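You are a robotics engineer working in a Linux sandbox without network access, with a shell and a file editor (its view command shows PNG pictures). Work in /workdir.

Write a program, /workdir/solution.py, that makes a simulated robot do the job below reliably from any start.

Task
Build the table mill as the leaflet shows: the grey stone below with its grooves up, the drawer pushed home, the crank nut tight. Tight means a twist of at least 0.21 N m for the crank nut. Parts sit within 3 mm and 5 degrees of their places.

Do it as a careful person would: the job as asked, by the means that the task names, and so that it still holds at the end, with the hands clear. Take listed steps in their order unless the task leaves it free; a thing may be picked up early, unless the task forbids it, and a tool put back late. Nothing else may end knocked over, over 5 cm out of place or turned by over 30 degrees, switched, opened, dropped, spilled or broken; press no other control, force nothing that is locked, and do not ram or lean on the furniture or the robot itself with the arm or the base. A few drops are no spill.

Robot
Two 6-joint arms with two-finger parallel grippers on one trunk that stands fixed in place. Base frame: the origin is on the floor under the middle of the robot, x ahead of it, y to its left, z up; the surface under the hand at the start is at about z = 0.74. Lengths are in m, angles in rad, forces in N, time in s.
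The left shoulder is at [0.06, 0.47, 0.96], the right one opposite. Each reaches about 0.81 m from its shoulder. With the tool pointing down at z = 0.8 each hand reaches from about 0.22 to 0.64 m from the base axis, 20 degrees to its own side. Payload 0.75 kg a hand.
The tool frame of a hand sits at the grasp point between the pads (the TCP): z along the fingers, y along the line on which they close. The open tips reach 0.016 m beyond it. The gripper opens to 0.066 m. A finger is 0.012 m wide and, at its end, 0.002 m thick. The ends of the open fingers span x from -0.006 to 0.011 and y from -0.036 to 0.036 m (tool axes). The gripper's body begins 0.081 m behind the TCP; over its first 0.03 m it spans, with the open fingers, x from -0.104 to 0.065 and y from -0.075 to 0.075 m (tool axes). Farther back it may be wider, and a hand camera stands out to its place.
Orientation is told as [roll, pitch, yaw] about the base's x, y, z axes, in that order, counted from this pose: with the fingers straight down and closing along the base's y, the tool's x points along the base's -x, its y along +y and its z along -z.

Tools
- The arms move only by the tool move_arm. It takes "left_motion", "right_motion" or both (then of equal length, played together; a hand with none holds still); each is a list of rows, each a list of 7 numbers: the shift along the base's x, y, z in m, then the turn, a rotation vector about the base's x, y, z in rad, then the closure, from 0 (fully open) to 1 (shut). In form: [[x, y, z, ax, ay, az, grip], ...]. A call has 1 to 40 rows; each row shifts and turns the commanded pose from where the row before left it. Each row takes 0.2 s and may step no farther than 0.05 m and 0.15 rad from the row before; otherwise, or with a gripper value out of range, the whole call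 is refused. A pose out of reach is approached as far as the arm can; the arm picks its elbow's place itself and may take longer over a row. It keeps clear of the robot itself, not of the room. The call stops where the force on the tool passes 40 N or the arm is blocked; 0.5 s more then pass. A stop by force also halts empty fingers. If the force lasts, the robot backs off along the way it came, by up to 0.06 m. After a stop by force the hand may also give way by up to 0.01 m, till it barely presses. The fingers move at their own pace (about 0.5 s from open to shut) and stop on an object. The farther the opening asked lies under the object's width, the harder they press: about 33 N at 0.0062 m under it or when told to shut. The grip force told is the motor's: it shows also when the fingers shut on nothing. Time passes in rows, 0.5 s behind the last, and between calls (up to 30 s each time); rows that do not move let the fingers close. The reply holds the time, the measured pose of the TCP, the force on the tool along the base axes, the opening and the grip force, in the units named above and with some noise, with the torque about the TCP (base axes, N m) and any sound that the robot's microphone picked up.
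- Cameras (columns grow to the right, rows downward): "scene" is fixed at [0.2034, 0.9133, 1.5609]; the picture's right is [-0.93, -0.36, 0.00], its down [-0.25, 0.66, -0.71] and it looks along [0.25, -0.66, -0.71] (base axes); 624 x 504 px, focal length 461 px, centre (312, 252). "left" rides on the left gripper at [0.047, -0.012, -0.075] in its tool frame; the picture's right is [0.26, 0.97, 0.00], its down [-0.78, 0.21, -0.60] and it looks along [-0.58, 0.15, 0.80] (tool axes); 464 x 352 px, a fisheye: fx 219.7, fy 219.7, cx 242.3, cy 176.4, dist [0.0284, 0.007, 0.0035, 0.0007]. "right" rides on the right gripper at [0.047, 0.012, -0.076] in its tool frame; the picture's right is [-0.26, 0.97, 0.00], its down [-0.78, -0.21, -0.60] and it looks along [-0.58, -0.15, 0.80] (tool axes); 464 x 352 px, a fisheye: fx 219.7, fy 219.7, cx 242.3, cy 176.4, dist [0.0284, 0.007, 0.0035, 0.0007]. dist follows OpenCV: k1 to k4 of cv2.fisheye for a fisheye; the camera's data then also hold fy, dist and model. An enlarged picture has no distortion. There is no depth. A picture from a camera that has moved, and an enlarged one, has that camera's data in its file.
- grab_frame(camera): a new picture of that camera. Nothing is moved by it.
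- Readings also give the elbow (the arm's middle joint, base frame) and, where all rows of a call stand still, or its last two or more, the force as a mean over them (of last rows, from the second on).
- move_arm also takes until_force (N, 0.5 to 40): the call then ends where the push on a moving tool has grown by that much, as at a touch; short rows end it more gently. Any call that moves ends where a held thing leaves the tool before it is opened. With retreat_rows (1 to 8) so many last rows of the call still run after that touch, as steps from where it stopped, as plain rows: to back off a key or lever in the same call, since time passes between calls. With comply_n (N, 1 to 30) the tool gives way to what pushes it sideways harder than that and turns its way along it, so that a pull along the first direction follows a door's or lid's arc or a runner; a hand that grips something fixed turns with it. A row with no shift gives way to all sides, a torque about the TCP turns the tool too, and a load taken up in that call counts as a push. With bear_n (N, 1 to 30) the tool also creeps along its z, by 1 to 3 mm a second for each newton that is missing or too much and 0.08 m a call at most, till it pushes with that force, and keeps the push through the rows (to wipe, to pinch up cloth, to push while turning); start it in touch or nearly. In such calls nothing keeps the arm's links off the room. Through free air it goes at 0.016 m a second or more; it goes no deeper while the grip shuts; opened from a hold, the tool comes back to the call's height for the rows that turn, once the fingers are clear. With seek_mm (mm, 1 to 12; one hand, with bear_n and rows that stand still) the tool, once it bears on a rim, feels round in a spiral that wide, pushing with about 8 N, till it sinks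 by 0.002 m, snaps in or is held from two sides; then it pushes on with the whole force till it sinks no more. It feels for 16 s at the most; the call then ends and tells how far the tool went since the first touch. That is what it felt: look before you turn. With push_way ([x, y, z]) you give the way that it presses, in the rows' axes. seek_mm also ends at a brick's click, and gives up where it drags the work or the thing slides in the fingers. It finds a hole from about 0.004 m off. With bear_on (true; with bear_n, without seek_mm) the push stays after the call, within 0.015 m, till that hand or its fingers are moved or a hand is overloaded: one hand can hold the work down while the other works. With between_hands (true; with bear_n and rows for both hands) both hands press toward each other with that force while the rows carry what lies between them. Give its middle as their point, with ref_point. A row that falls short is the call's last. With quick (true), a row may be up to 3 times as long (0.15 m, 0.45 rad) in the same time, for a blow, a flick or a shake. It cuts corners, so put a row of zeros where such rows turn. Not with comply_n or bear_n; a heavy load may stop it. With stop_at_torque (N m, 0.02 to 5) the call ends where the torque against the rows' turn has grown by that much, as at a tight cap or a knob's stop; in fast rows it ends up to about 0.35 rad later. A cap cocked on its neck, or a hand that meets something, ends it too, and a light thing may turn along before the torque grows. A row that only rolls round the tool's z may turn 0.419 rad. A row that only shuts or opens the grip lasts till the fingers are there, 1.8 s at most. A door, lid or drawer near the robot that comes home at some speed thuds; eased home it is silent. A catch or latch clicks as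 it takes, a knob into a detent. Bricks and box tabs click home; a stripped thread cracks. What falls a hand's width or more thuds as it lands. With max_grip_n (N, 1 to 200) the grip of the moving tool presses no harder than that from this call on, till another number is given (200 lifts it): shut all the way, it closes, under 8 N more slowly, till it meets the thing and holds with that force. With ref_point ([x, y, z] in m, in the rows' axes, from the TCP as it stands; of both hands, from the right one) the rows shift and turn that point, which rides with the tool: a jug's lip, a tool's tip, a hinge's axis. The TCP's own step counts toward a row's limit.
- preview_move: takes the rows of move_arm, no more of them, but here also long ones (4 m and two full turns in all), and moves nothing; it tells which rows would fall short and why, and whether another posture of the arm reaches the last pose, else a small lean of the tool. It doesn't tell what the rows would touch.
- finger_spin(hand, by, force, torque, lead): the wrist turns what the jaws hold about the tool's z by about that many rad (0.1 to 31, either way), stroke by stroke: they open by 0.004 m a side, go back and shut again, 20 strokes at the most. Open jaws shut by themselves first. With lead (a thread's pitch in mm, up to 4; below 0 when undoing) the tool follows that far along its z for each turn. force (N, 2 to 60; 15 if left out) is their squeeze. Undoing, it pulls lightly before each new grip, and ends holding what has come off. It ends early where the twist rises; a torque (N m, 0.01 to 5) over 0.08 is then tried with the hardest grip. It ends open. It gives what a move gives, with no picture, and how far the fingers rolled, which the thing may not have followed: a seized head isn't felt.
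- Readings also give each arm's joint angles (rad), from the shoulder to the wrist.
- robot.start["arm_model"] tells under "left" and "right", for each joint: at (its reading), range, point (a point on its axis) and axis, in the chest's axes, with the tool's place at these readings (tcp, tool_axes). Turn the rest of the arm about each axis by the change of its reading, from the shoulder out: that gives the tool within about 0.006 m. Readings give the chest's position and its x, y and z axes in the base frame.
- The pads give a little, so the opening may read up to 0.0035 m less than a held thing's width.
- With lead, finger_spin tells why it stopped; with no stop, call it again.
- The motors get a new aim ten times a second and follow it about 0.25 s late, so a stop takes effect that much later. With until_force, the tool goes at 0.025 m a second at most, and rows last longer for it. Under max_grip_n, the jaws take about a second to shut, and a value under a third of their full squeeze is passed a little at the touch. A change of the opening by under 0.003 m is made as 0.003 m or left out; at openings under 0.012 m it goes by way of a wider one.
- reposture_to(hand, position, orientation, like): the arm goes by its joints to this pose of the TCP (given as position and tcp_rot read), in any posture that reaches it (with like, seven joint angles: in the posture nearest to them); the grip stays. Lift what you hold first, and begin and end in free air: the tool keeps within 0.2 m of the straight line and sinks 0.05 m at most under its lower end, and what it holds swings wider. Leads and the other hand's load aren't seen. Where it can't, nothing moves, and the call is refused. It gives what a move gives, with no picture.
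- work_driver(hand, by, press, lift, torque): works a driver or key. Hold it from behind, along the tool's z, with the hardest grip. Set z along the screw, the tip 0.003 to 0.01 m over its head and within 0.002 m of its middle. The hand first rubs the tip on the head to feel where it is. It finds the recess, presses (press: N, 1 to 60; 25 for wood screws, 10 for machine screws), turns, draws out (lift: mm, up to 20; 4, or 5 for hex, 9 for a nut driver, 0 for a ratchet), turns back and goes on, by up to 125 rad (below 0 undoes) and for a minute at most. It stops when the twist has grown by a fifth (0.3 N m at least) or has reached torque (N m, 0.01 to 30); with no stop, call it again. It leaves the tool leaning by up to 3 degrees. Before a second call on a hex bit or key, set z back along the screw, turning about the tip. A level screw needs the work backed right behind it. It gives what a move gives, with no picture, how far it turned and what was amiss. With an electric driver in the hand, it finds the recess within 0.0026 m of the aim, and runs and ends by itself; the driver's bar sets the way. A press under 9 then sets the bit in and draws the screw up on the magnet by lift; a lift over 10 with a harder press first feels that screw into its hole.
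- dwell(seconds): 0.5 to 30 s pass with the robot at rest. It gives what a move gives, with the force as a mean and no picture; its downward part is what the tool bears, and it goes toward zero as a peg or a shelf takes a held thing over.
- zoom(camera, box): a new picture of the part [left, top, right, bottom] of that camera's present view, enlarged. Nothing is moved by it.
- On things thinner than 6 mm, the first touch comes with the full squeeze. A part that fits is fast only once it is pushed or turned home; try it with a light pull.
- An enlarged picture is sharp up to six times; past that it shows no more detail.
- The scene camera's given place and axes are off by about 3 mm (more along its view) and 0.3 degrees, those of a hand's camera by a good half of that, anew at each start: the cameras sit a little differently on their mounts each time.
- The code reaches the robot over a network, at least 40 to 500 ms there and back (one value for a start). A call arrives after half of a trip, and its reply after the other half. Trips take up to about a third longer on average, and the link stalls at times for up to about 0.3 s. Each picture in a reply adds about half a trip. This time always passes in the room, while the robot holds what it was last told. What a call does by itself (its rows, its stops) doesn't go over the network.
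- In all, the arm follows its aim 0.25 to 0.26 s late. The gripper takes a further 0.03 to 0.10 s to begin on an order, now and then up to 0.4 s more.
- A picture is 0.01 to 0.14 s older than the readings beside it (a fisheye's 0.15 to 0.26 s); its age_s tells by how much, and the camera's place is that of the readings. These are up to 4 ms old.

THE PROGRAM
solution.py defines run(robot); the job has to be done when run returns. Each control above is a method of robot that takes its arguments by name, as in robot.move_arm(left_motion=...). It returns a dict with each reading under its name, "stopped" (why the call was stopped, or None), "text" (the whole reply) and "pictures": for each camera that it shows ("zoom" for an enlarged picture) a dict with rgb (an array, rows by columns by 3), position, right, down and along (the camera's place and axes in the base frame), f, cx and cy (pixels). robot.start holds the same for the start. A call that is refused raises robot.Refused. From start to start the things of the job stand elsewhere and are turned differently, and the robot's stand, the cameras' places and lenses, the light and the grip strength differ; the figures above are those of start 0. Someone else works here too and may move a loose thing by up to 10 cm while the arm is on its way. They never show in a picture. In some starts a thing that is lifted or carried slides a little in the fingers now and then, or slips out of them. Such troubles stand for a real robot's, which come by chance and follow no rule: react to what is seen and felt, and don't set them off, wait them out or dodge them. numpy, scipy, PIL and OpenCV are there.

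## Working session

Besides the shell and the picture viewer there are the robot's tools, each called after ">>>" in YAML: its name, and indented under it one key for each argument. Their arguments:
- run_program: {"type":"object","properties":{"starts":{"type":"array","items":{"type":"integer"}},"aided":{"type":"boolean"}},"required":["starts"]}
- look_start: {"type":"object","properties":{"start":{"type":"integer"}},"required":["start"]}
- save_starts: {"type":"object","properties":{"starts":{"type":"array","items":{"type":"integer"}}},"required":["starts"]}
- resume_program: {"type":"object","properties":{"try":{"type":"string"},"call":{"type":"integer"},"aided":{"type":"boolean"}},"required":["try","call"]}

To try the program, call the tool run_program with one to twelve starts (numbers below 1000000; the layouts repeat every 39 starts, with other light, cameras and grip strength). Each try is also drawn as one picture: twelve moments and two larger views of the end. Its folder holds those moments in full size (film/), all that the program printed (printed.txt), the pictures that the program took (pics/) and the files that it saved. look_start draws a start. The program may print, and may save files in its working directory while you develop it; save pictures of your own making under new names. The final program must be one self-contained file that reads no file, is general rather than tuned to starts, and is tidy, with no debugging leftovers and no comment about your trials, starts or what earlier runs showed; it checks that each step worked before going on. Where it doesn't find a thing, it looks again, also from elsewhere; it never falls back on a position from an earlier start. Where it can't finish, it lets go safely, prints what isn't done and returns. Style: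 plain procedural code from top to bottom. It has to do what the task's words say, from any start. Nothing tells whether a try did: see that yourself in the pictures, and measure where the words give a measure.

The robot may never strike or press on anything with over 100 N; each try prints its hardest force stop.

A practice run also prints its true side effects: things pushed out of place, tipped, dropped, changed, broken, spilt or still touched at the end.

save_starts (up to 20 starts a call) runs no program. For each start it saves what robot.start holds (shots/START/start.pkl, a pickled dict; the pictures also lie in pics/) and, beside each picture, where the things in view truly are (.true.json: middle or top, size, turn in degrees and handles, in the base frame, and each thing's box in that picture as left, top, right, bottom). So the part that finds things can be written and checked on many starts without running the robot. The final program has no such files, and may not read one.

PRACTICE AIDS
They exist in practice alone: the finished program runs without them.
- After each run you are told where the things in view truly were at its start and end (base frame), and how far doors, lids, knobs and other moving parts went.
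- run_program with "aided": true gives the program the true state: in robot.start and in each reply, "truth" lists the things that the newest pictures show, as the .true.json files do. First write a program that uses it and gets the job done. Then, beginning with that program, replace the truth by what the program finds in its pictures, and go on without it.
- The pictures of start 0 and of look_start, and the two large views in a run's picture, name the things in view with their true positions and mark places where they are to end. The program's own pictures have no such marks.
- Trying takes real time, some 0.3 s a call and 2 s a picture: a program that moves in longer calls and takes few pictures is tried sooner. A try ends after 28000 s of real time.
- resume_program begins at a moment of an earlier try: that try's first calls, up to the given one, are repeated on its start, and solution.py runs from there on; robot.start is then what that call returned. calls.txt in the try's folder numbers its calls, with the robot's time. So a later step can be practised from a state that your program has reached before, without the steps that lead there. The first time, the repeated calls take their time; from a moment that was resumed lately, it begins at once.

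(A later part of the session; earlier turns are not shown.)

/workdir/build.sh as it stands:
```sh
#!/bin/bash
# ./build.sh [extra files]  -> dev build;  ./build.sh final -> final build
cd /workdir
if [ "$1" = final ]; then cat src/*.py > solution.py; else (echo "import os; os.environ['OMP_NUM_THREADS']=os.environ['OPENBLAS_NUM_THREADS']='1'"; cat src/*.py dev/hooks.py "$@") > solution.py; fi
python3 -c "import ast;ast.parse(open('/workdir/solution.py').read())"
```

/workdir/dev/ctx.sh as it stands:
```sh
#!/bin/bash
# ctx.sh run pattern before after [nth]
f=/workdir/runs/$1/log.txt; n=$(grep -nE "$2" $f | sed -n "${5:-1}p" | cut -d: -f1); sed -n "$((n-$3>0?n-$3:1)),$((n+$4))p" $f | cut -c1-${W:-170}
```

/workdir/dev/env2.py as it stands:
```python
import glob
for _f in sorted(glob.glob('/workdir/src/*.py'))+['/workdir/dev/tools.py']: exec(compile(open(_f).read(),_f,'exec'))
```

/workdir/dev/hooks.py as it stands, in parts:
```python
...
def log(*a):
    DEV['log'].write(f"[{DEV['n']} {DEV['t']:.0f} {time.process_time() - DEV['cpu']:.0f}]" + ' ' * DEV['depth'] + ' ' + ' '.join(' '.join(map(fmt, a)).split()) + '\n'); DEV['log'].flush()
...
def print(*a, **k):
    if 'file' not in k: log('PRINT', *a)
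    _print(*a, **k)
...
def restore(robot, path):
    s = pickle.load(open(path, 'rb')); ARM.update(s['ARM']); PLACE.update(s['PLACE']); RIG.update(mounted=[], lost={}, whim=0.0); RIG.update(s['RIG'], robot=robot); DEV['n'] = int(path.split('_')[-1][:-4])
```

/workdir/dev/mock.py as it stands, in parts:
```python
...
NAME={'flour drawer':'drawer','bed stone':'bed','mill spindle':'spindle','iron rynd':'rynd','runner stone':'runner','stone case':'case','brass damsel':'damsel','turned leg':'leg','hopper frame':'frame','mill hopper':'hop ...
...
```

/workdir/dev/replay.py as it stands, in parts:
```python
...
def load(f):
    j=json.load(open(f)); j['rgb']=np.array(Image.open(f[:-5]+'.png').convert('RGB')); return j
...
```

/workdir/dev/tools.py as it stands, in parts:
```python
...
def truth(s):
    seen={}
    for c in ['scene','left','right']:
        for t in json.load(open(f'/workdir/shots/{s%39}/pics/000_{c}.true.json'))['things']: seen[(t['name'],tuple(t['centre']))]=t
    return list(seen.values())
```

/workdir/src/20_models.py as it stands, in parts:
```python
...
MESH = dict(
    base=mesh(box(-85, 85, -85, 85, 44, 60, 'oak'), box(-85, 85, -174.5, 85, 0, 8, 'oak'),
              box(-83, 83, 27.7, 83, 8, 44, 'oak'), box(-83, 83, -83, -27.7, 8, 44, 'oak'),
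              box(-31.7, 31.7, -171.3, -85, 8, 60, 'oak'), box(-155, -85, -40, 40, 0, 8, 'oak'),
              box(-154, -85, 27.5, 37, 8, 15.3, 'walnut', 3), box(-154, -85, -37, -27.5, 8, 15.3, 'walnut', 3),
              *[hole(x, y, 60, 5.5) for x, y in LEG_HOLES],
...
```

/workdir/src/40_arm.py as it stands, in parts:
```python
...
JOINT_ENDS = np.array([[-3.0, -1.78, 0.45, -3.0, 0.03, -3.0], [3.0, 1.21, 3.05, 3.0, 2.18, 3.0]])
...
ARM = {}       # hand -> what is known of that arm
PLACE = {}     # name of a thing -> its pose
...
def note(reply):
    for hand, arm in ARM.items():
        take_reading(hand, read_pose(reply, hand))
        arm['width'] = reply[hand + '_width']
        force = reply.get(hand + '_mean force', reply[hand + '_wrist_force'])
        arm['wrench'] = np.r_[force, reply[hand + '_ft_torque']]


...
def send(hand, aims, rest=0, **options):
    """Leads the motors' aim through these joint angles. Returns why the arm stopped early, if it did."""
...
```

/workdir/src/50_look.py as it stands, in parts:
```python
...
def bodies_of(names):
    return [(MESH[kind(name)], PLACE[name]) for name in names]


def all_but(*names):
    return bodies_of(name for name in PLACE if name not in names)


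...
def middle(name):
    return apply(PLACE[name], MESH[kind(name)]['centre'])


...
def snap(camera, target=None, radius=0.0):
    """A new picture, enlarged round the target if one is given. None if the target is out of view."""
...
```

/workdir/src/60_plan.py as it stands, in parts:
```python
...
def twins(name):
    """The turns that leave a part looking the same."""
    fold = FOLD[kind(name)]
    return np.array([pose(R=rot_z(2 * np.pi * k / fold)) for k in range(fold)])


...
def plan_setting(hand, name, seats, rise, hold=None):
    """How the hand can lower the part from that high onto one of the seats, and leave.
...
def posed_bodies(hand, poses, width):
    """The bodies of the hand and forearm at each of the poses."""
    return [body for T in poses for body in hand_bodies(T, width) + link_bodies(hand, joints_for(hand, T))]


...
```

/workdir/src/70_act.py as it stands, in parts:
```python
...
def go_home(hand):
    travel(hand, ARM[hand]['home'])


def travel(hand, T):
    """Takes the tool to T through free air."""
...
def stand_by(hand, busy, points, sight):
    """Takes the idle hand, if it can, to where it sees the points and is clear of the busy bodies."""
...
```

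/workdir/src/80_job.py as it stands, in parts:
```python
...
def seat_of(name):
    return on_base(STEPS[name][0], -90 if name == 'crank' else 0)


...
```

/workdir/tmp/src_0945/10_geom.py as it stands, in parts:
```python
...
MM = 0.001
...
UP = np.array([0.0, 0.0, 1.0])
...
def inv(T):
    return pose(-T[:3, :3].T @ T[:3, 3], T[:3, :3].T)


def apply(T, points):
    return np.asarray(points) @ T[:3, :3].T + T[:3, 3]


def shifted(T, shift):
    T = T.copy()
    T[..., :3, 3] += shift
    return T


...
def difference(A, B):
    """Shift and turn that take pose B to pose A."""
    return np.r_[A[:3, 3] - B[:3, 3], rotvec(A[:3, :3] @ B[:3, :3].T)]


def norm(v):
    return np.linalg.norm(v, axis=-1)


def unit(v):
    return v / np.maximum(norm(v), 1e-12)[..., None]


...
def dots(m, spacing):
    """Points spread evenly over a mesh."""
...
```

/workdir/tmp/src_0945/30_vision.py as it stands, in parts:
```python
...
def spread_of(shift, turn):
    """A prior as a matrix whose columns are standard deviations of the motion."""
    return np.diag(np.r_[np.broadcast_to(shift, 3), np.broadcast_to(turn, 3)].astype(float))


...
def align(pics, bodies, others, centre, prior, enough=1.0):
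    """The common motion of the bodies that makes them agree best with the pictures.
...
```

```bash
cd /workdir; for k in 1 4; do dev/ctx.sh 037_start31 "has moved" 5 0 $k | grep -v calib; echo; done; for k in 1 4 7; do dev/ctx.sh 037_start31 "not where" 9 0 $k | grep -v calib; echo; done; dev/ctx.sh 037_start31 "PRINT.*leg is not where" 0 16 | grep -E "finds|leg"
```

```text
[43 108 36]   measure drawer True score 0.71 l:0.71/237 moved [5.7 12.9 0.1 -12.9 -2.4 3139.8]
[44 110 36]   set_opening (1) left 18.0 -> 17.8
[46 112 36]   slide (2) left left 0.7 [-0.6 -0.6 0.6 -16.8 -10.6 -4.5] [-3.4 6.3 -0.9]
[48 115 36]   slide (2) left left -0.0 [-0.1 1 -0.1 -32.3 -19 3.3] [1.7 -3.9 -4.9]
[48 115 36]   ! Setback the drawer has moved

[989 1374 294]   measure leg3 True score 0.68 r:0.75/96 s:0.65/235 moved [2.2 39.6 -4.8 -3.4 -0.6 0]
[990 1377 294]   set_opening (1) right 30.4 -> 30.0
[992 1380 294]   slide (2) right left 1.1 [0.7 -0.1 1 8.7 -13.8 6.3] [-6.8 -3.7 -0.2]
[993 1381 294]   slide (1) right left -1.9 [-1.9 -0.7 -1.8 19 -21.5 12.7] [-1.4 -1.8 -4.8]
[993 1381 294]   ! Setback the leg has moved

[300 459 113]   measure spindle True score 0.61 l:0.33/32 s:0.70/100 moved [0.1 -0.2 -0.1 2.1 1.6 0]
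[301 463 113]   settle (1) left [1.6 -1 0.3 9.1 -0.4 2.1]
[303 466 113]   slide (2) left left -0.8 [0 0.1 0.8 11.7 -9.7 5.6] [-3.5 -0.6 2]
[304 466 113]   measure spindle False score 0.33 l:0.33/45 moved [0 0 0 0 0 0]
[305 467 113]   set_opening (1) left 23.8 -> 23.7
[307 470 113]   slide (2) left left -0.1 [0.5 0 -0.1 -4.6 -18.7 -3.6] [-0.3 0.3 -4.6]
[309 472 113]   slide (2) left left -0.3 [0 0.9 -0.3 -7 -17 -4.9] [1 -0.7 -4.6]
[309 472 113]   ! Setback the spindle is not where it should be

[341 567 152]   measure spindle True score 0.67 l:0.42/35 s:0.76/100 moved [0 -0.1 -0.1 0.2 2.9 0]
[343 570 152]   settle (2) left [-0.6 -0.3 0.5 1.2 -4.9 -4.9]
[345 573 152]   slide (2) left left -0.3 [0.3 1.2 0.3 3.2 5.1 5] [1.6 -0.8 3.1]
[346 573 152]   measure spindle False score 0.28 l:0.28/45 moved [0 0 0 0 0 0]
[347 574 152]   set_opening (1) left 23.9 -> 24.2
[348 576 152]   slide (1) left left 1.1 [-0.7 -0.9 1.3 -2 -18.3 -3.2] [-3.5 0.8 -1.8]
[350 578 153]   slide (2) left left 0.5 [-0.5 -0.9 0.5 -3.1 -30.3 -8] [-1 -0.3 -4.4]
[350 578 153]   ! Setback the spindle is not where it should be

[876 1222 255]   relax (2) left [-3.9 2.7 3.1]
[877 1223 255]   set_opening (1) left 26.8 -> 26.7
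[878 1224 255]   REPLY None ['heard: thud']
[881 1228 255]   slide (4) left left -0.2 [0 0.3 -0.7 -1.9 -23.1 23.3] [7.5 -1 -3.4]
[883 1231 255]   slide (2) left left -1.2 [-0.2 -0.7 -1.1 -1 -18.8 21] [10.2 -2 -3]
[886 1231 257]   measure leg2 False score 0.05 l:0.04/129 r:0.10/88 s:0.02/119 moved [0 0 0 0 0 0]
[886 1231 258]   OFF leg2 [0.1 -2 0 15.1 -1.7] yaw 0.1 free
[886 1231 258]   ! Setback the leg is not where it should be

[886 1231 258] PRINT Trying anew: the leg is not where it should be.
[897 1246 259]  measure leg3 True score 0.70 s:0.71/126 s:0.70/105 moved [0 0 0 -0.2 2.2 0]
[897 1246 259]  measure leg4 True score 0.71 s:0.70/83 s:0.74/57 moved [0.1 0.1 0 0.8 -0.3 0]
[897 1246 263]  finds leg2 False 0.14@[240. 117.] 0.08@[262. 212.] 0.08@[263. 246.] 0.07@[266. 176.] 0.07@[709. 587.]
[899 1259 265]  finds leg2 False 0.13@[718. 288.] 0.10@[714. 322.] 0.09@[555. 374.] 0.06@[690. 289.] 0.06@[676. 243.]
[899 1259 267] > mount leg2
[902 1259 268]  measure leg3 True score 0.45 s:0.45/229 moved [-2.2 -39 5 4.4 1.3 0]
```

```bash
cd /workdir; for d in runs/0[23]* runs/040*; do f=$d/log.txt; [ -f $f ] || continue; h=$(grep -E "OFF hopper.*free" $f | head -1 | sed 's/.*OFF//'); [ -n "$h" ] && echo "$(basename $d) $(grep -E "OFF frame.*free" $f | head -1 | sed 's/.*OFF//') $h $(grep -c 'mount nut' $f)"; done | sed 's/ free//g'
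```

```text
032_start12  frame [0.6 0.6 0.2 -2.7 0.3] yaw -0.1  hopper [-0.2 0.1 0.4 -4.4 0.5] yaw -0.3 1
037_start0  frame [0.1 0.4 0.5 -1.3 -6.8] yaw -0.1  hopper [0.6 0.5 0.6 -1.1 -1.3] yaw -0.4 1
037_start100  frame [0.5 1 0.1 0.3 5.5] yaw 0.1  hopper [0 0.7 0.1 1.2 -0.8] yaw 0.4 1
037_start14  frame [-0.8 -0.2 0.4 5.4 -0.3] yaw 0.2  hopper [0.3 0.2 0.5 -7.7 0.3] yaw -0.0 1
037_start26  frame [1 -0.5 0.2 -5.4 -2.8] yaw -0.2  hopper [1.3 0.1 0 -1 -0.3] yaw 0.0 1
037_start3  frame [0.4 -0.1 0.3 -4.6 -0.8] yaw -0.1  hopper [0 0 0.4 -3.7 -3] yaw -1.0 1
037_start31  frame [-0.3 0.6 0.2 -3 0] yaw -0.3  hopper [-1.1 -0.2 0.4 -3.1 -0.2] yaw -0.2 0
037_start8  frame [0.1 0.9 0.4 -1.5 3] yaw -0.2  hopper [0.9 -0.1 0.3 5.7 3.4] yaw 0.4 1
039_start31   hopper [-1.2 -0.2 0.4 -3.1 -0.2] yaw -0.2 0
040_start40  frame [0.6 -0.1 0.1 -2.8 -1.4] yaw -0.3  hopper [-0.2 -0.8 0 -2 -1] yaw -0.4 1
040_start48  frame [0.7 0.3 0.2 1.1 -1.1] yaw 0.1  hopper [-0.1 0.1 0.3 -2.7 0.3] yaw -0.2 0
040_start49  frame [0.8 -0.7 0.2 -2 -2.9] yaw -0.1  hopper [1 -0.9 -0.1 -7.4 1.6] yaw 0.2 1
040_start50  frame [0.5 0.4 0.2 4.7 3.9] yaw 0.0  hopper [1.1 -0.1 -0.1 2.6 -3.4] yaw 0.1 1
040_start58  frame [0.2 0 0.4 -3.1 -1.3] yaw -0.2  hopper [1.4 0.5 0.6 0.8 -0.4] yaw -0.2 0
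040_start73  frame [0.3 0.2 0.1 3.8 0.3] yaw 0.2  hopper [-0.5 -0.3 0 2.7 -0.9] yaw 0.3 0
```

```bash
cd /workdir; cat > dev/r1.py <<'E'


def main(robot):
    restore(robot, '/workdir/runs/040_start58/dbg/state_1026.pkl'); note(robot.start); ARM['right']['aim'] = ARM['right']['q']
    rng = np.random.default_rng(1); q0 = ARM['right']['q'].copy()
    for k in range(30):
        for _ in range(6):
            a = rng.normal(size=6) * 0.06
            send('right', [q0 + a * np.sin(s) for s in np.linspace(0, 2 * np.pi, 36)], 1)
        pic = snap('scene', apply(PLACE['base'], [-0.02, -0.03, 0.1]), 0.19)
        fit = align([pic], bodies_of(['hopper']), all_but('hopper'), middle('hopper'), spread_of(1 * MM, 0.01), 0)
        log(k, round(fit['score'], 2), difference(fit['motion'] @ PLACE['hopper'], PLACE['hopper']) * 1e3)
        if fit['score'] < 0.3: return
E
./build.sh dev/r1.py
```

```text
(no output)
```

>>> resume_program:
  try: "040_start58"
  call: 1027

```text
start 58: the program ran to its end; ended at 2826 s after 210 calls; force stops 0; side effects: quern crank is still touched; picture: runs/044_start58/film.png
truly, at the start (base frame, m): flour drawer middle [0.348, -0.08, 0.768], turned -90.0 degrees; bed stone middle [0.575, 0.355, 0.764], turned 158.0 degrees; mill spindle middle [0.35, 0.52, 0.784], turned -90.0 degrees; iron rynd middle [0.31, 0.176, 0.759], turned -5.0 degrees; runner stone middle [0.415, 0.335, 0.767], turned -90.0 degrees; stone case middle [0.545, 0.495, 0.789], turned -90.0 degrees; brass damsel middle [0.532, 0.614, 0.749], turned 179.0 degrees; turned leg middle [0.35, -0.165, 0.817], turned -90.0 degrees; turned leg middle [0.35, -0.215, 0.817], turned -90.0 degrees; turned leg middle [0.35, -0.265, 0.817], turned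 -90.0 degrees; turned leg middle [0.35, -0.315, 0.817], turned -90.0 degrees; hopper frame middle [0.523, -0.29, 0.758], turned 53.0 degrees; mill hopper middle [0.62, -0.096, 0.788], turned -1.0 degrees; hopper lid middle [0.455, -0.075, 0.767], turned -90.0 degrees; crank handle middle [0.287, 0.499, 0.775], turned 101.0 degrees; crank nut middle [0.36, 0.025, 0.761], turned -90.0 degrees
truly, at the end (base frame, m): flour drawer middle [0.467, 0.156, 0.776], turned -90.0 degrees; runner stone middle [0.524, 0.156, 0.853], turned 166.0 degrees; stone case middle [0.524, 0.156, 0.849], turned 135.0 degrees; brass damsel middle [0.525, 0.157, 0.877], turned -68.0 degrees; turned leg middle [0.593, 0.087, 0.862], turned -45.0 degrees; turned leg middle [0.593, 0.223, 0.862], turned -90.0 degrees; turned leg middle [0.457, 0.223, 0.862], turned -127.0 degrees; turned leg middle [0.457, 0.087, 0.862], turned -149.0 degrees; hopper frame middle [0.525, 0.155, 0.918], turned 90.0 degrees; mill hopper middle [0.526, 0.155, 0.946], turned 90.0 degrees; hopper lid middle [0.455, -0.075, 0.767], turned -90.0 degrees; crank handle middle [0.284, 0.5, 0.824], turned 99.0 degrees; crank nut middle [0.36, 0.025, 0.761], turned -90.0 degrees
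```

```bash
cd /workdir; cut -c1-200 runs/044_start58/log.txt | awk 'NR%4==1' | tail -12;  tail -2 runs/044_start58/log.txt
```

```text
[1033 1433 0] 0 0.76 [0.1 0.1 0.1 0.1 -0.8 1.1]
[1061 1625 1] 4 0.76 [0.1 0.1 0.2 0.1 -0.7 1.1]
[1089 1817 1] 8 0.75 [0.1 0.1 0.2 0.2 -0.8 1.2]
[1117 2009 2] 12 0.75 [0.1 0.1 0.2 0.1 -1 1.2]
[1145 2202 3] 16 0.75 [0.1 0.1 0.1 0.1 -1 1.2]
[1173 2394 3] 20 0.75 [0.1 0.1 0.1 0.2 -0.8 1.1]
[1201 2586 4] 24 0.76 [0.1 0.1 0.1 0.1 -0.9 1.2]
[1229 2778 5] 28 0.75 [0.1 0.1 0.1 0.1 -0.8 1.1]
[1236 2826 5] 29 0.75 [0.1 0.1 0.2 0.1 -0.7 1.2]
[1236 2826 5] END MB 124
```

```bash
cd /workdir; export OMP_NUM_THREADS=1 OPENBLAS_NUM_THREADS=1; cat > dev/r1.py <<'E'


def main(robot):
    restore(robot, '/workdir/runs/040_start58/dbg/state_1026.pkl'); note(robot.start); ARM['right']['aim'] = ARM['right']['q']
    hand = 'left'; arm = ARM[hand]; JOINT_ENDS[1, 4] = 2.15
    def hop(tag):
        pic = snap('scene', apply(PLACE['base'], [-0.02, -0.03, 0.1]), 0.19)
        fit = align([pic], bodies_of(['hopper']), all_but('hopper'), middle('hopper'), spread_of(1 * MM, 0.01), 0)
        log(tag, round(fit['score'], 2), ARM['left']['q'] * 100, ARM['right']['q'] * 100)
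    plan = plan_setting(hand, 'crank', seat_of('crank') @ twins('crank'), 0.052)[1]; seat = plan['seat']
    tool_at = lambda h: shifted(seat, h * UP) @ inv(arm['in_hand'])
    busy = posed_bodies(hand, [tool_at(0), tool_at(.062), shifted(tool_at(0), plan['away'])], plan['opening'])
    travel(hand, tool_at(.062)); hop('left')
    for k in range(3):
        stand_by('right', busy, apply(shifted(seat, .032 * UP), dots(MESH['crank'], 0.012)), unit(apply(seat, MESH['crank']['centre']) - apply(tool_at(0), arm['mount'][:3, 3])))
        hop('right')
        go_home('right'); hop('home')
E
./build.sh dev/r1.py
cat > tmp/mover.py <<'E'
exec(open('dev/mock.py').read())
import re
for d in sorted(glob.glob('runs/03[2-7]*')+glob.glob('runs/040*')):
    f=d+'/pics/000_scene.true.json'
    if not os.path.exists(d+'/log.txt'): continue
    s=int(d.split('start')[-1])%39; ts=truth(s); out=[]
    seen=set()
    for m in re.finditer(r'\[(\d+) (\d+) .*> take (\w+)',open(d+'/log.txt').read()):
        n=m[3]
        if n in seen or n.startswith('leg'): continue
        seen.add(n); P=pickle.load(open(f'{d}/dbg/state_{m[1]}.pkl','rb'))['PLACE']
        for t in ts:
            if NAME.get(t['name'])==n:
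                e=norm(apply(P[n],MESH[n]['centre'])[:2]-t['centre'][:2])
                if e>0.014: out.append(f'{n} {e*1e3:.0f}')
    print(d[5:],len(seen),*out,end=' | ')
E
python3 tmp/mover.py
```

```text
032_start0 7 | 032_start12 12 | 032_start3 7 | 032_start8 8 | 033_start3 0 | 034_start0 0 | 034_start12 0 | 034_start3 0 | 034_start39 0 | 034_start5 0 | 034_start6 0 | 034_start78 0 | 034_start8 0 | 036_start100 0 | 036_start113 0 | 036_start126 0 | 036_start139 0 | 036_start14 0 | 036_start15 0 | 036_start16 0 | 036_start178 0 | 036_start23 0 | 036_start39 0 | 037_start0 12 | 037_start100 12 hopper 34 | 037_start11 5 runner 59 | 037_start14 12 | 037_start23 9 | 037_start26 12 | 037_start3 12 | 037_start31 11 | 037_start8 12 | 040_start40 12 | 040_start43 7 | 040_start48 10 | 040_start49 12 | 040_start50 12 | 040_start58 10 | 040_start62 9 | 040_start66 6 | 040_start73 9 | 
```

>>> resume_program:
  try: "040_start58"
  call: 1027

```text
start 58: the program ran to its end; ended at 1444 s after 15 calls; force stops 0; side effects: quern crank is still touched; picture: runs/045_start58/film.png
truly, at the start (base frame, m): flour drawer middle [0.348, -0.08, 0.768], turned -90.0 degrees; bed stone middle [0.575, 0.355, 0.764], turned 158.0 degrees; mill spindle middle [0.35, 0.52, 0.784], turned -90.0 degrees; iron rynd middle [0.31, 0.176, 0.759], turned -5.0 degrees; runner stone middle [0.415, 0.335, 0.767], turned -90.0 degrees; stone case middle [0.545, 0.495, 0.789], turned -90.0 degrees; brass damsel middle [0.532, 0.614, 0.749], turned 179.0 degrees; turned leg middle [0.35, -0.165, 0.817], turned -90.0 degrees; turned leg middle [0.35, -0.215, 0.817], turned -90.0 degrees; turned leg middle [0.35, -0.265, 0.817], turned -90.0 degrees; turned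 leg middle [0.35, -0.315, 0.817], turned -90.0 degrees; hopper frame middle [0.523, -0.29, 0.758], turned 53.0 degrees; mill hopper middle [0.62, -0.096, 0.788], turned -1.0 degrees; hopper lid middle [0.455, -0.075, 0.767], turned -90.0 degrees; crank handle middle [0.287, 0.499, 0.775], turned 101.0 degrees; crank nut middle [0.36, 0.025, 0.761], turned -90.0 degrees
truly, at the end (base frame, m): flour drawer middle [0.467, 0.156, 0.776], turned -90.0 degrees; runner stone middle [0.524, 0.156, 0.853], turned 166.0 degrees; stone case middle [0.524, 0.156, 0.849], turned 135.0 degrees; brass damsel middle [0.525, 0.157, 0.877], turned -68.0 degrees; turned leg middle [0.593, 0.087, 0.862], turned -45.0 degrees; turned leg middle [0.593, 0.223, 0.862], turned -90.0 degrees; turned leg middle [0.457, 0.223, 0.862], turned -127.0 degrees; turned leg middle [0.457, 0.087, 0.862], turned -149.0 degrees; hopper frame middle [0.525, 0.155, 0.918], turned 90.0 degrees; mill hopper middle [0.526, 0.155, 0.946], turned 90.0 degrees; hopper lid middle [0.455, -0.075, 0.767], turned -90.0 degrees; crank handle middle [0.518, 0.008, 0.875], turned -89.0 degrees; crank nut middle [0.36, 0.025, 0.761], turned -90.0 degrees; mill frame middle [0.49, 0.11, 0.801], turned -90.0 degrees; mill parts board middle [0.455, 0.11, 0.758], turned -90.0 degrees
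```

```bash
cd /workdir; cut -c1-200 runs/$(ls runs | tail -1)/log.txt | tail -14
```

```text
[1028 1403 2] travel (2) left [10 3.6 27.8 -44.7 -47.4 -9.1]
[1029 1403 2] left 0.74 [-100 93.6 82.3 65.2 87 212.6] [139.9 -19.2 153.3 -3 182.5 5.5]
[1031 1410 3] right 0.74 [-99.8 93.8 81.8 65.1 87.1 212.7] [36.4 67 121 52 120.5 -137]
[1032 1417 4] travel (1) right [0.8 -1.6 -6.8 -17.7 9.7 12.2]
[1033 1417 4] home 0.75 [-99.8 94.1 81.5 65.2 87.4 212.7] [142.2 -16.8 150.5 -3.6 184.6 8]
[1035 1424 6] right 0.75 [-99.7 94.1 81.7 65.4 87 212.5] [36.2 67.7 120 52.3 120.9 -136.2]
[1036 1430 6] travel (1) right [-0.4 -1.4 -9.6 -16.5 18.9 10.4]
[1037 1430 6] home 0.74 [-99.6 94.2 81.6 65.4 87 212.6] [142.4 -16.6 149.4 -4.5 185.5 7.8]
[1039 1438 8] right 0.75 [-99.6 94.4 81.2 65.5 87.3 212.6] [36 66.9 121.2 52.5 119.6 -136.3]
[1040 1444 9] travel (1) right [-0.1 -5 -7.4 -9.3 13.5 17.5]
[1041 1444 9] home 0.74 [-99.5 94.5 81 65.2 87.4 212.9] [142.4 -15.1 148.5 -4.1 185.6 8.6]
[1041 1444 9] END MB 170
```

```bash
cd /workdir && ls && wc -l src/*.py && cat build.sh && cat src/10_geom.py
```

```text
build.sh
dev
pics
runs
shots
solution.py
src
start0
tmp
   177 src/10_geom.py
   133 src/20_models.py
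   211 src/30_vision.py
   260 src/40_arm.py
   176 src/50_look.py
   233 src/55_find.py
   466 src/60_plan.py
   248 src/70_act.py
   153 src/75_finish.py
   267 src/80_job.py
  2324 total
#!/bin/bash
# ./build.sh [extra files]  -> dev build;  ./build.sh final -> final build
cd /workdir
if [ "$1" = final ]; then cat src/*.py > solution.py; else (echo "import os; os.environ['OMP_NUM_THREADS']=os.environ['OPENBLAS_NUM_THREADS']='1'"; cat src/*.py dev/hooks.py "$@") > solution.py; fi
python3 -c "import ast;ast.parse(open('/workdir/solution.py').read())"
from contextlib import suppress

import cv2
import numpy as np
from scipy.spatial import ConvexHull, cKDTree
from scipy.spatial.transform import Rotation

MM = 0.001
DEG = np.pi / 180
UP = np.array([0.0, 0.0, 1.0])


# ---------------------------------------------------------------- poses (4 x 4 matrices)

def rot(vector):
    return cv2.Rodrigues(np.asarray(vector, float))[0]


def rotvec(R):
    return Rotation.from_matrix(R).as_rotvec()


def rot_x(a):
    return rot([a, 0, 0])


def rot_y(a):
    return rot([0, a, 0])


def rot_z(a):
    return rot([0, 0, a])


def pose(p=(0, 0, 0), R=np.eye(3)):
    T = np.eye(4)
    T[:3, :3] = R
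    T[:3, 3] = p
    return T


def inv(T):
    return pose(-T[:3, :3].T @ T[:3, 3], T[:3, :3].T)


def apply(T, points):
    return np.asarray(points) @ T[:3, :3].T + T[:3, 3]


def shifted(T, shift):
    T = T.copy()
    T[..., :3, 3] += shift
    return T


def twist(d, centre):
    """The motion that shifts by d[:3] and turns by d[3:] about centre."""
    R = rot(d[3:])
    return pose(centre + d[:3] - R @ centre, R)


def difference(A, B):
    """Shift and turn that take pose B to pose A."""
    return np.r_[A[:3, 3] - B[:3, 3], rotvec(A[:3, :3] @ B[:3, :3].T)]


def norm(v):
    return np.linalg.norm(v, axis=-1)


def unit(v):
    return v / np.maximum(norm(v), 1e-12)[..., None]


def wrap(a, period=2 * np.pi):
    return (a + period / 2) % period - period / 2


def heading(v):
    return np.arctan2(v[1], v[0])


def lean(T):
    return np.arccos(np.clip(T[2, 2], -1, 1))


def turn_between(a, b):
    """The shortest turn that takes direction a to direction b."""
    axis = np.cross(a, b)
    return rot(unit(axis) * np.arctan2(norm(axis), a @ b))


# ---------------------------------------------------------------- solids (given in mm)

def skin(rings, paint, closed=False):
    """A solid from rings of points, each anticlockwise seen from above, listed from the bottom up."""
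    rings = np.array(rings, float)
    m, n = rings.shape[:2]
    paints = [paint] * m if isinstance(paint, str) else paint
    i = np.arange(n)
    faces, colours = [], []
    for k in range(m if closed else m - 1):
        a, b = k * n + i, k * n + (i + 1) % n
        c, d = (k + 1) % m * n + (i + 1) % n, (k + 1) % m * n + i
        faces += [np.c_[a, b, c], np.c_[a, c, d]]
        colours += [paints[k]] * 2 * n
    points = rings.reshape(-1, 3)
    if not closed:
        points = np.r_[points, [rings[0].mean(0), rings[-1].mean(0)]]
        top = (m - 1) * n
        faces += [np.c_[(i + 1) % n, i, i * 0 + m * n], np.c_[top + i, top + (i + 1) % n, i * 0 + m * n + 1]]
        colours += [paints[0]] * n + [paints[-1]] * n
    return points, np.concatenate(faces), colours


def lathe(profile, paint, n=24, at=(0, 0), hollow=False):
    """A turned solid from (radius, z) pairs; with few sides the radius is that of the flats."""
    a = (np.arange(n) + 0.5) * 2 * np.pi / n
    k = 1 / np.cos(np.pi / n) ** (1 if n <= 8 else 0.67)
    return skin([np.c_[at[0] + k * r * np.cos(a), at[1] + k * r * np.sin(a), a * 0 + z] for r, z in profile],
                paint, hollow)


def prism(outline, z0, z1, paint):
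    return skin([[(x, y, z) for x, y in outline] for z in (z0, z1)], paint)


def rectangle(x0, x1, y0, y1, z, inset=0):
    return [(x0 + inset, y0 + inset, z), (x1 - inset, y0 + inset, z), (x1 - inset, y1 - inset, z),
            (x0 + inset, y1 - inset, z)]


def box(x0, x1, y0, y1, z0, z1, paint, bevel=0):
    rings = [rectangle(x0, x1, y0, y1, z0), rectangle(x0, x1, y0, y1, z1 - bevel)]
    return skin(rings + ([rectangle(x0, x1, y0, y1, z1, bevel)] if bevel else []), paint)


def hole(x, y, z, r):
    """A hole is drawn as a dark spot."""
    return lathe([(r, z - 0.5), (r, z + 0.02)], 'dark', 16, (x, y))


def placed(solid, R=np.eye(3), shift=(0, 0, 0)):
    faces = solid[1] if np.linalg.det(R) > 0 else solid[1][:, ::-1]
    return solid[0] @ R.T + shift, faces, solid[2]


def mesh(*solids, grain=4):
    """Joins solids and lists their edges with the faces on both sides. grain: how finely it is felt over."""
    first = np.cumsum([0] + [len(s[0]) for s in solids])
    V = np.concatenate([s[0] for s in solids]) * MM
    F = np.concatenate([s[1] + k for s, k in zip(solids, first)])
    paint = np.concatenate([s[2] for s in solids])
    area = np.cross(V[F[:, 1]] - V[F[:, 0]], V[F[:, 2]] - V[F[:, 0]]) / 2
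    N = unit(area)
    ends = np.sort(F[:, [0, 1, 1, 2, 2, 0]].reshape(-1, 2), axis=1)
    order = np.lexsort(ends.T)
    sides = (order // 3).reshape(-1, 2)
    bend = (N[sides[:, 0]] * N[sides[:, 1]]).sum(1)
    drawn = (bend < np.cos(24 * DEG)) | (paint[sides[:, 0]] != paint[sides[:, 1]])
    keep = drawn | (bend < 0.9999)
    centre = (V.min(0) + V.max(0)) / 2
    return dict(V=V, F=F, N=N, area=norm(area), paint=paint, E=ends[order[::2]][keep], sides=sides[keep],
                drawn=drawn[keep], centre=centre, half=V.max(0) - centre, radius=norm(V - centre).max(),
                mass_centre=np.average(V[F].mean(1), 0, norm(area)), grain=grain * MM)


def dots(m, spacing):
    """Points spread evenly over a mesh."""
    if spacing not in m:
        rng = np.random.default_rng(0)
        faces = rng.choice(len(m['F']), int(4 * m['area'].sum() / spacing ** 2), p=m['area'] / m['area'].sum())
        inner = (m['V'][m['F'][faces]] * rng.dirichlet([1, 1, 1], len(faces))[..., None]).sum(1)
        rims = [np.linspace(a, b, int(norm(b - a) / spacing) + 2) for a, b in m['V'][m['E'][m['drawn']]]]
        points = np.concatenate(rims + [inner])
        m[spacing] = points[np.unique(np.round(points / spacing) @ [1, 1e3, 1e6], return_index=True)[1]]
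    return m[spacing]
```

```bash
cd /workdir && cat src/20_models.py
```

```text
# ---------------------------------------------------------------- the kit

TABLE_TOP = 0.740
MAT_TOP = 0.752
QUARTERS = [rot_z(k * np.pi / 2) for k in range(4)]
HALF_TURN = QUARTERS[2]
LEG_HOLES = [(68, -68), (68, 68), (-68, 68), (-68, -68)]
STUD = (0, -140)


def nut_solid():
    a = np.arange(36) * np.pi / 18
    lobes = 13.9 + 1.15 * np.cos(6 * a)
    rings = [(8.8, 0), (8.8, 6.7), (lobes, 6.7), (lobes, 17.8), (4.6, 17.8), (4.6, 0)]
    return skin([np.c_[r * np.cos(a), r * np.sin(a), a * 0 + z] for r, z in rings], 'brass', True)


def frame_solids():
    half = [box(-80, 80, 57, 79, 0, 12, 'maple'), box(26, 38, -57, 57, 0, 12, 'maple'),
            box(-26, 26, 26, 38, 0, 12, 'maple'), hole(68, 68, 12, 6), hole(-68, 68, 12, 6)]
    return half + [placed(s, HALF_TURN) for s in half]


KNOB = placed(lathe([(3.5, 25), (6, 37), (5, 39.2)], 'brass', 16), rot_y(-np.pi / 2), (0, 0, 16.5))
MESH = dict(
    base=mesh(box(-85, 85, -85, 85, 44, 60, 'oak'), box(-85, 85, -174.5, 85, 0, 8, 'oak'),
              box(-83, 83, 27.7, 83, 8, 44, 'oak'), box(-83, 83, -83, -27.7, 8, 44, 'oak'),
              box(-31.7, 31.7, -171.3, -85, 8, 60, 'oak'), box(-155, -85, -40, 40, 0, 8, 'oak'),
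              box(-154, -85, 27.5, 37, 8, 15.3, 'walnut', 3), box(-154, -85, -37, -27.5, 8, 15.3, 'walnut', 3),
              *[hole(x, y, 60, 5.5) for x, y in LEG_HOLES],
              *[placed(box(64, 76, -18, 18, 60, 68, 'walnut', 3), R) for R in QUARTERS],
              lathe([(13.5, 60), (13.5, 65), (11.4, 68), (7, 68), (5.3, 66), (5.3, 60)], 'brass', hollow=True),
              lathe([(14, 60), (14, 66)], 'brass', at=STUD), lathe([(4, 66), (4, 97), (2.8, 98)], 'steel', 16, STUD)),
    mat=mesh(box(-245, 105, -515, 425, -12, 0, 'mat')),
    rack=mesh(box(-17, 17, -92, 92, 0, 14, 'walnut')),
    block=mesh(box(-17, 17, -17, 17, 0, 24.6, 'oak')),
    drawer=mesh(skin([rectangle(-25.2, 38.8, -26, 26, z, inset) for z, inset in ((0, 0), (32, 0), (32, 4), (3, 4))],
                     'maple'), KNOB),
    knob=mesh(KNOB),
    bed=mesh(lathe([(50, 0), (50, 9), (50, 17.4), (50, 24), (14.2, 24), (14.2, 0)],
                   ['grey', 'iron'] + ['grey'] * 4, 40, hollow=True)),
    spindle=mesh(lathe([(3.5, 0), (5, 2), (5, 62), (3.5, 64)], 'steel', 16)),
    rynd=mesh(lathe([(24, 0), (24, 2), (16, 2), (16, 11), (13.5, 14), (5.5, 14), (5.5, 0)], 'iron', hollow=True)),
    runner=mesh(lathe([(50, 0), (50, 11.2), (50, 21.6), (50, 30), (16.5, 30), (16.5, 0)],
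                      ['cream', 'iron'] + ['cream'] * 4, 40, hollow=True)),
    case=mesh(lathe([(63, 0), (63, 74), (26, 74), (26, 64), (56, 64), (56, 0)], 'maple', 8, hollow=True),
              *[lathe([(63.8, z), (63.8, z + 5.5), (62, z + 5.5), (62, z)], 'brass', 8, hollow=True)
                for z in (14.5, 52.5)]),
    damsel=mesh(lathe([(9.4, 0), (9.4, 12), (6.8, 16), (6.8, 28.4), (8.9, 30), (8.9, 53), (7, 55)], 'brass', 16)),
    leg=mesh(lathe([(3, 0), (5, 3), (5, 15), (8.9, 15), (8.9, 24), (8.3, 26), (8.3, 104), (8.9, 106),
                    (8.9, 115), (5, 115), (5, 127), (3, 130)], 'walnut', 16)),
    frame=mesh(*frame_solids()),
    hopper=mesh(lathe([(22, 0), (25, 4), (25, 14), (32, 14), (32, 18), (29, 18), (48, 56), (48, 72), (44, 72),
                       (44, 56), (8, 7), (8, 0)], 'walnut', 4, hollow=True)),
    lid=mesh(box(-49, 49, -49, 49, 7.5, 11.6, 'maple'), box(-40, 40, -40, 40, 0, 7.5, 'maple'),
             lathe([(8.9, 11.6), (8.9, 28), (6, 31)], 'walnut', 16)),
    crank=mesh(lathe([(13, 0), (13, 14), (4.6, 14), (4.6, 0)], 'iron', hollow=True),
               box(10, 59, -6.6, 6.6, 0.5, 8, 'iron'),
               prism([(-10, 7.5), (-37.6, 18.4), (-43.6, 0), (-37.6, -18.4), (-10, -7.5)], 0.5, 13.7, 'iron'),
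               lathe([(7.8, 8), (7.8, 43), (5.3, 46)], 'red', 16, (53, 0))),
    nut=mesh(nut_solid()))

# The leaflet's order. For each part: its seat on the base (mm), and the heights over the seat (mm) at which it is
# free of everything and at which its fit begins. The drawer's seat is on its runners, the nut's on top of its thread.
STEPS = dict(drawer=((-127, 0, 8), 8, 8), bed=((0, 0, 60), 8, 8), spindle=((0, 0, 44), 40, 24),
             rynd=((0, 0, 84), 24, 24), runner=((0, 0, 86), 22, 12), case=((0, 0, 60), 64, 8),
             damsel=((0, 0, 98), 36, 10),
             **{f'leg{k + 1}': ((x, y, 45), 15, 15) for k, (x, y) in enumerate(LEG_HOLES)},
             frame=((0, 0, 160), 15, 15), hopper=((0, 0, 158), 17, 14), crank=((*STUD, 66), 32, 32),
             lid=((0, 0, 223), 8, 8), nut=((*STUD, 87.5), 10.5, 10.5))
DRAWER_HOME = (-58, 0, 8)
NUT_HOME = (*STUD, 80)

# What a part is slipped onto where that has some play: the things, and the height of their tips (mm).
BEARERS = dict(rynd=(['spindle'], 64), runner=(['rynd'], 14), damsel=(['spindle'], 64),
               frame=(['leg1', 'leg2', 'leg3', 'leg4'], 130))

# For each kind of part: how far out its fit reaches (mm), and how far askew it may go in and be let go (rad).
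FITS = dict(drawer=(30, 0.04), bed=(14, 0.04), spindle=(5, 0.025), rynd=(6, 0.04), runner=(16, 0.04), case=(60, 0.04),
            damsel=(9, 0.025), leg=(9, 0.018), frame=(96, 0.016), hopper=(25, 0.04), crank=(5, 0.03), lid=(40, 0.04),
            nut=(5, 0.04))
SLIM = ('spindle', 'damsel', 'leg')
HEAVY = ('bed', 'runner', 'case')

# In how many turns about its upright axis a part looks the same; ROUND stands for any.
ROUND = 24
FOLD = dict(drawer=1, bed=ROUND, spindle=ROUND, rynd=ROUND, runner=ROUND, case=8, damsel=ROUND, leg=ROUND, frame=2,
            hopper=4, lid=4, crank=1, nut=6)

# Where the fingers may pinch a part: the middle, the heading of the closing line in degrees (None: upright), the
# width, how far the tips reach past the middle, and a cost for the less firm holds.
PINCHES = dict(
    drawer=[((x, 0, 25), 90, 52, 6, 0.1) for x in (-14, 7, 28)]
    + [((x, y, 26), 90, 4, 6, 0.3) for x in (-5, 18) for y in (-24, 24)]
    + [((x, 0, 28), 0, 4, 5, 0.5) for x in (-23.2, 36.8)],
    bed=[((0, 32, 22), 90, 39, 11, 0)],
    spindle=[((0, 0, z), 90, 10, depth, cost) for z, depth, cost in ((54, 7, 0), (44, 7, 0.2), (50, 2, 1))],
    rynd=[((0, 0, 10), 90, 32, 4.5, 0)],
    runner=[((0, 33, 28), 90, 36, 9, 0)],
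    case=[((0, 44.5, 71), 90, 38, 8.5, 0)],
    damsel=[((0, 0, z), 90, 18, depth, cost)
            for z, depth, cost in ((47, 7, 0), (38, 7, 0.3), (7, 7, 0.5), (46, 4, 0.6), (45, 2, 1.3), (6, 3, 1.3))],
    leg=[((0, 0, z), 90, 17, 9, 0) for z in (35, 50, 65, 80, 95)] + [((0, 0, z), 90, 17, 4, 0.8) for z in (55, 75)],
    frame=[((x, 68, 7), 90, 22, 5, abs(x) / 100) for x in (-52, 0, 52)]
    + [((32, y, 7), 0, 12, 5, abs(y) / 150) for y in (-44, 0, 44)] + [((0, 32, 7), 90, 12, 5, 0)],
    hopper=[((x, 46, 65), 90, 4, 6, abs(x) / 50) for x in (-20, 0, 20)] + [((0, 0, 7), 90, 50, 6, 0.3)],
    lid=[((0, 0, 22), a, 18, 6, 0) for a in range(0, 90, 15)],
    crank=[((0, 0, 9), a, 26, 6, 0) for a in (60, 75, 90, 105, 120)] + [((-33, 0, 8), 90, 33, 5, 1.5)]
    + [((24, 0, 5), 90, 13, 3, 1.0)] + [((53, 0, 30), a, 16, 8, 1 + 2 * np.sin(a * DEG)) for a in range(0, 180, 15)],
    nut=[((0, 0, 13), 90, 26, 5, 0)])


# ---------------------------------------------------------------- the robot's shape

def finger_meshes(side):
    """A finger's end, whose edges are known exactly, and the rest of it."""
    flip = np.diag([1, side, 1])
    joint = rectangle(-17.6, 16.8, 4.4, 21.8, -28)
    end = mesh(placed(skin([joint, rectangle(-1.6, 8.5, -0.1, 1, 16)], 'hand'), flip), grain=2)
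    lengthwise = (end['V'][end['E']][:, :, 2] > -20 * MM).any(1)
    end.update({key: end[key][lengthwise] for key in ('E', 'sides', 'drawn')})
    rest = [rectangle(-22, 22, 6, 27, -85), rectangle(-28, 29, 6, 27, -56), rectangle(-24, 29, 5, 27, -43), joint]
    return end, mesh(placed(skin(rest, 'hand'), flip), grain=6)


FINGER = {side: finger_meshes(side) for side in (1, -1)}
PALM = mesh(box(-24, 22, -76, 76, -112, -81, 'hand'), box(-28, 28, -25, 25, -215, -112, 'hand'),
            box(-105, -24, -23, 23, -122, -81, 'hand'), grain=10)
CAMERA_MOUNT = mesh(box(22, 65, -24, 24, -88, -70, 'hand'), grain=7)
LINK = mesh(lathe([(34, -25), (34, 300)], 'hand', 8), grain=20)
PEDESTAL = mesh(lathe([(105, -220), (105, -60), (60, -60), (60, 40)], 'hand', 8), grain=20)
```

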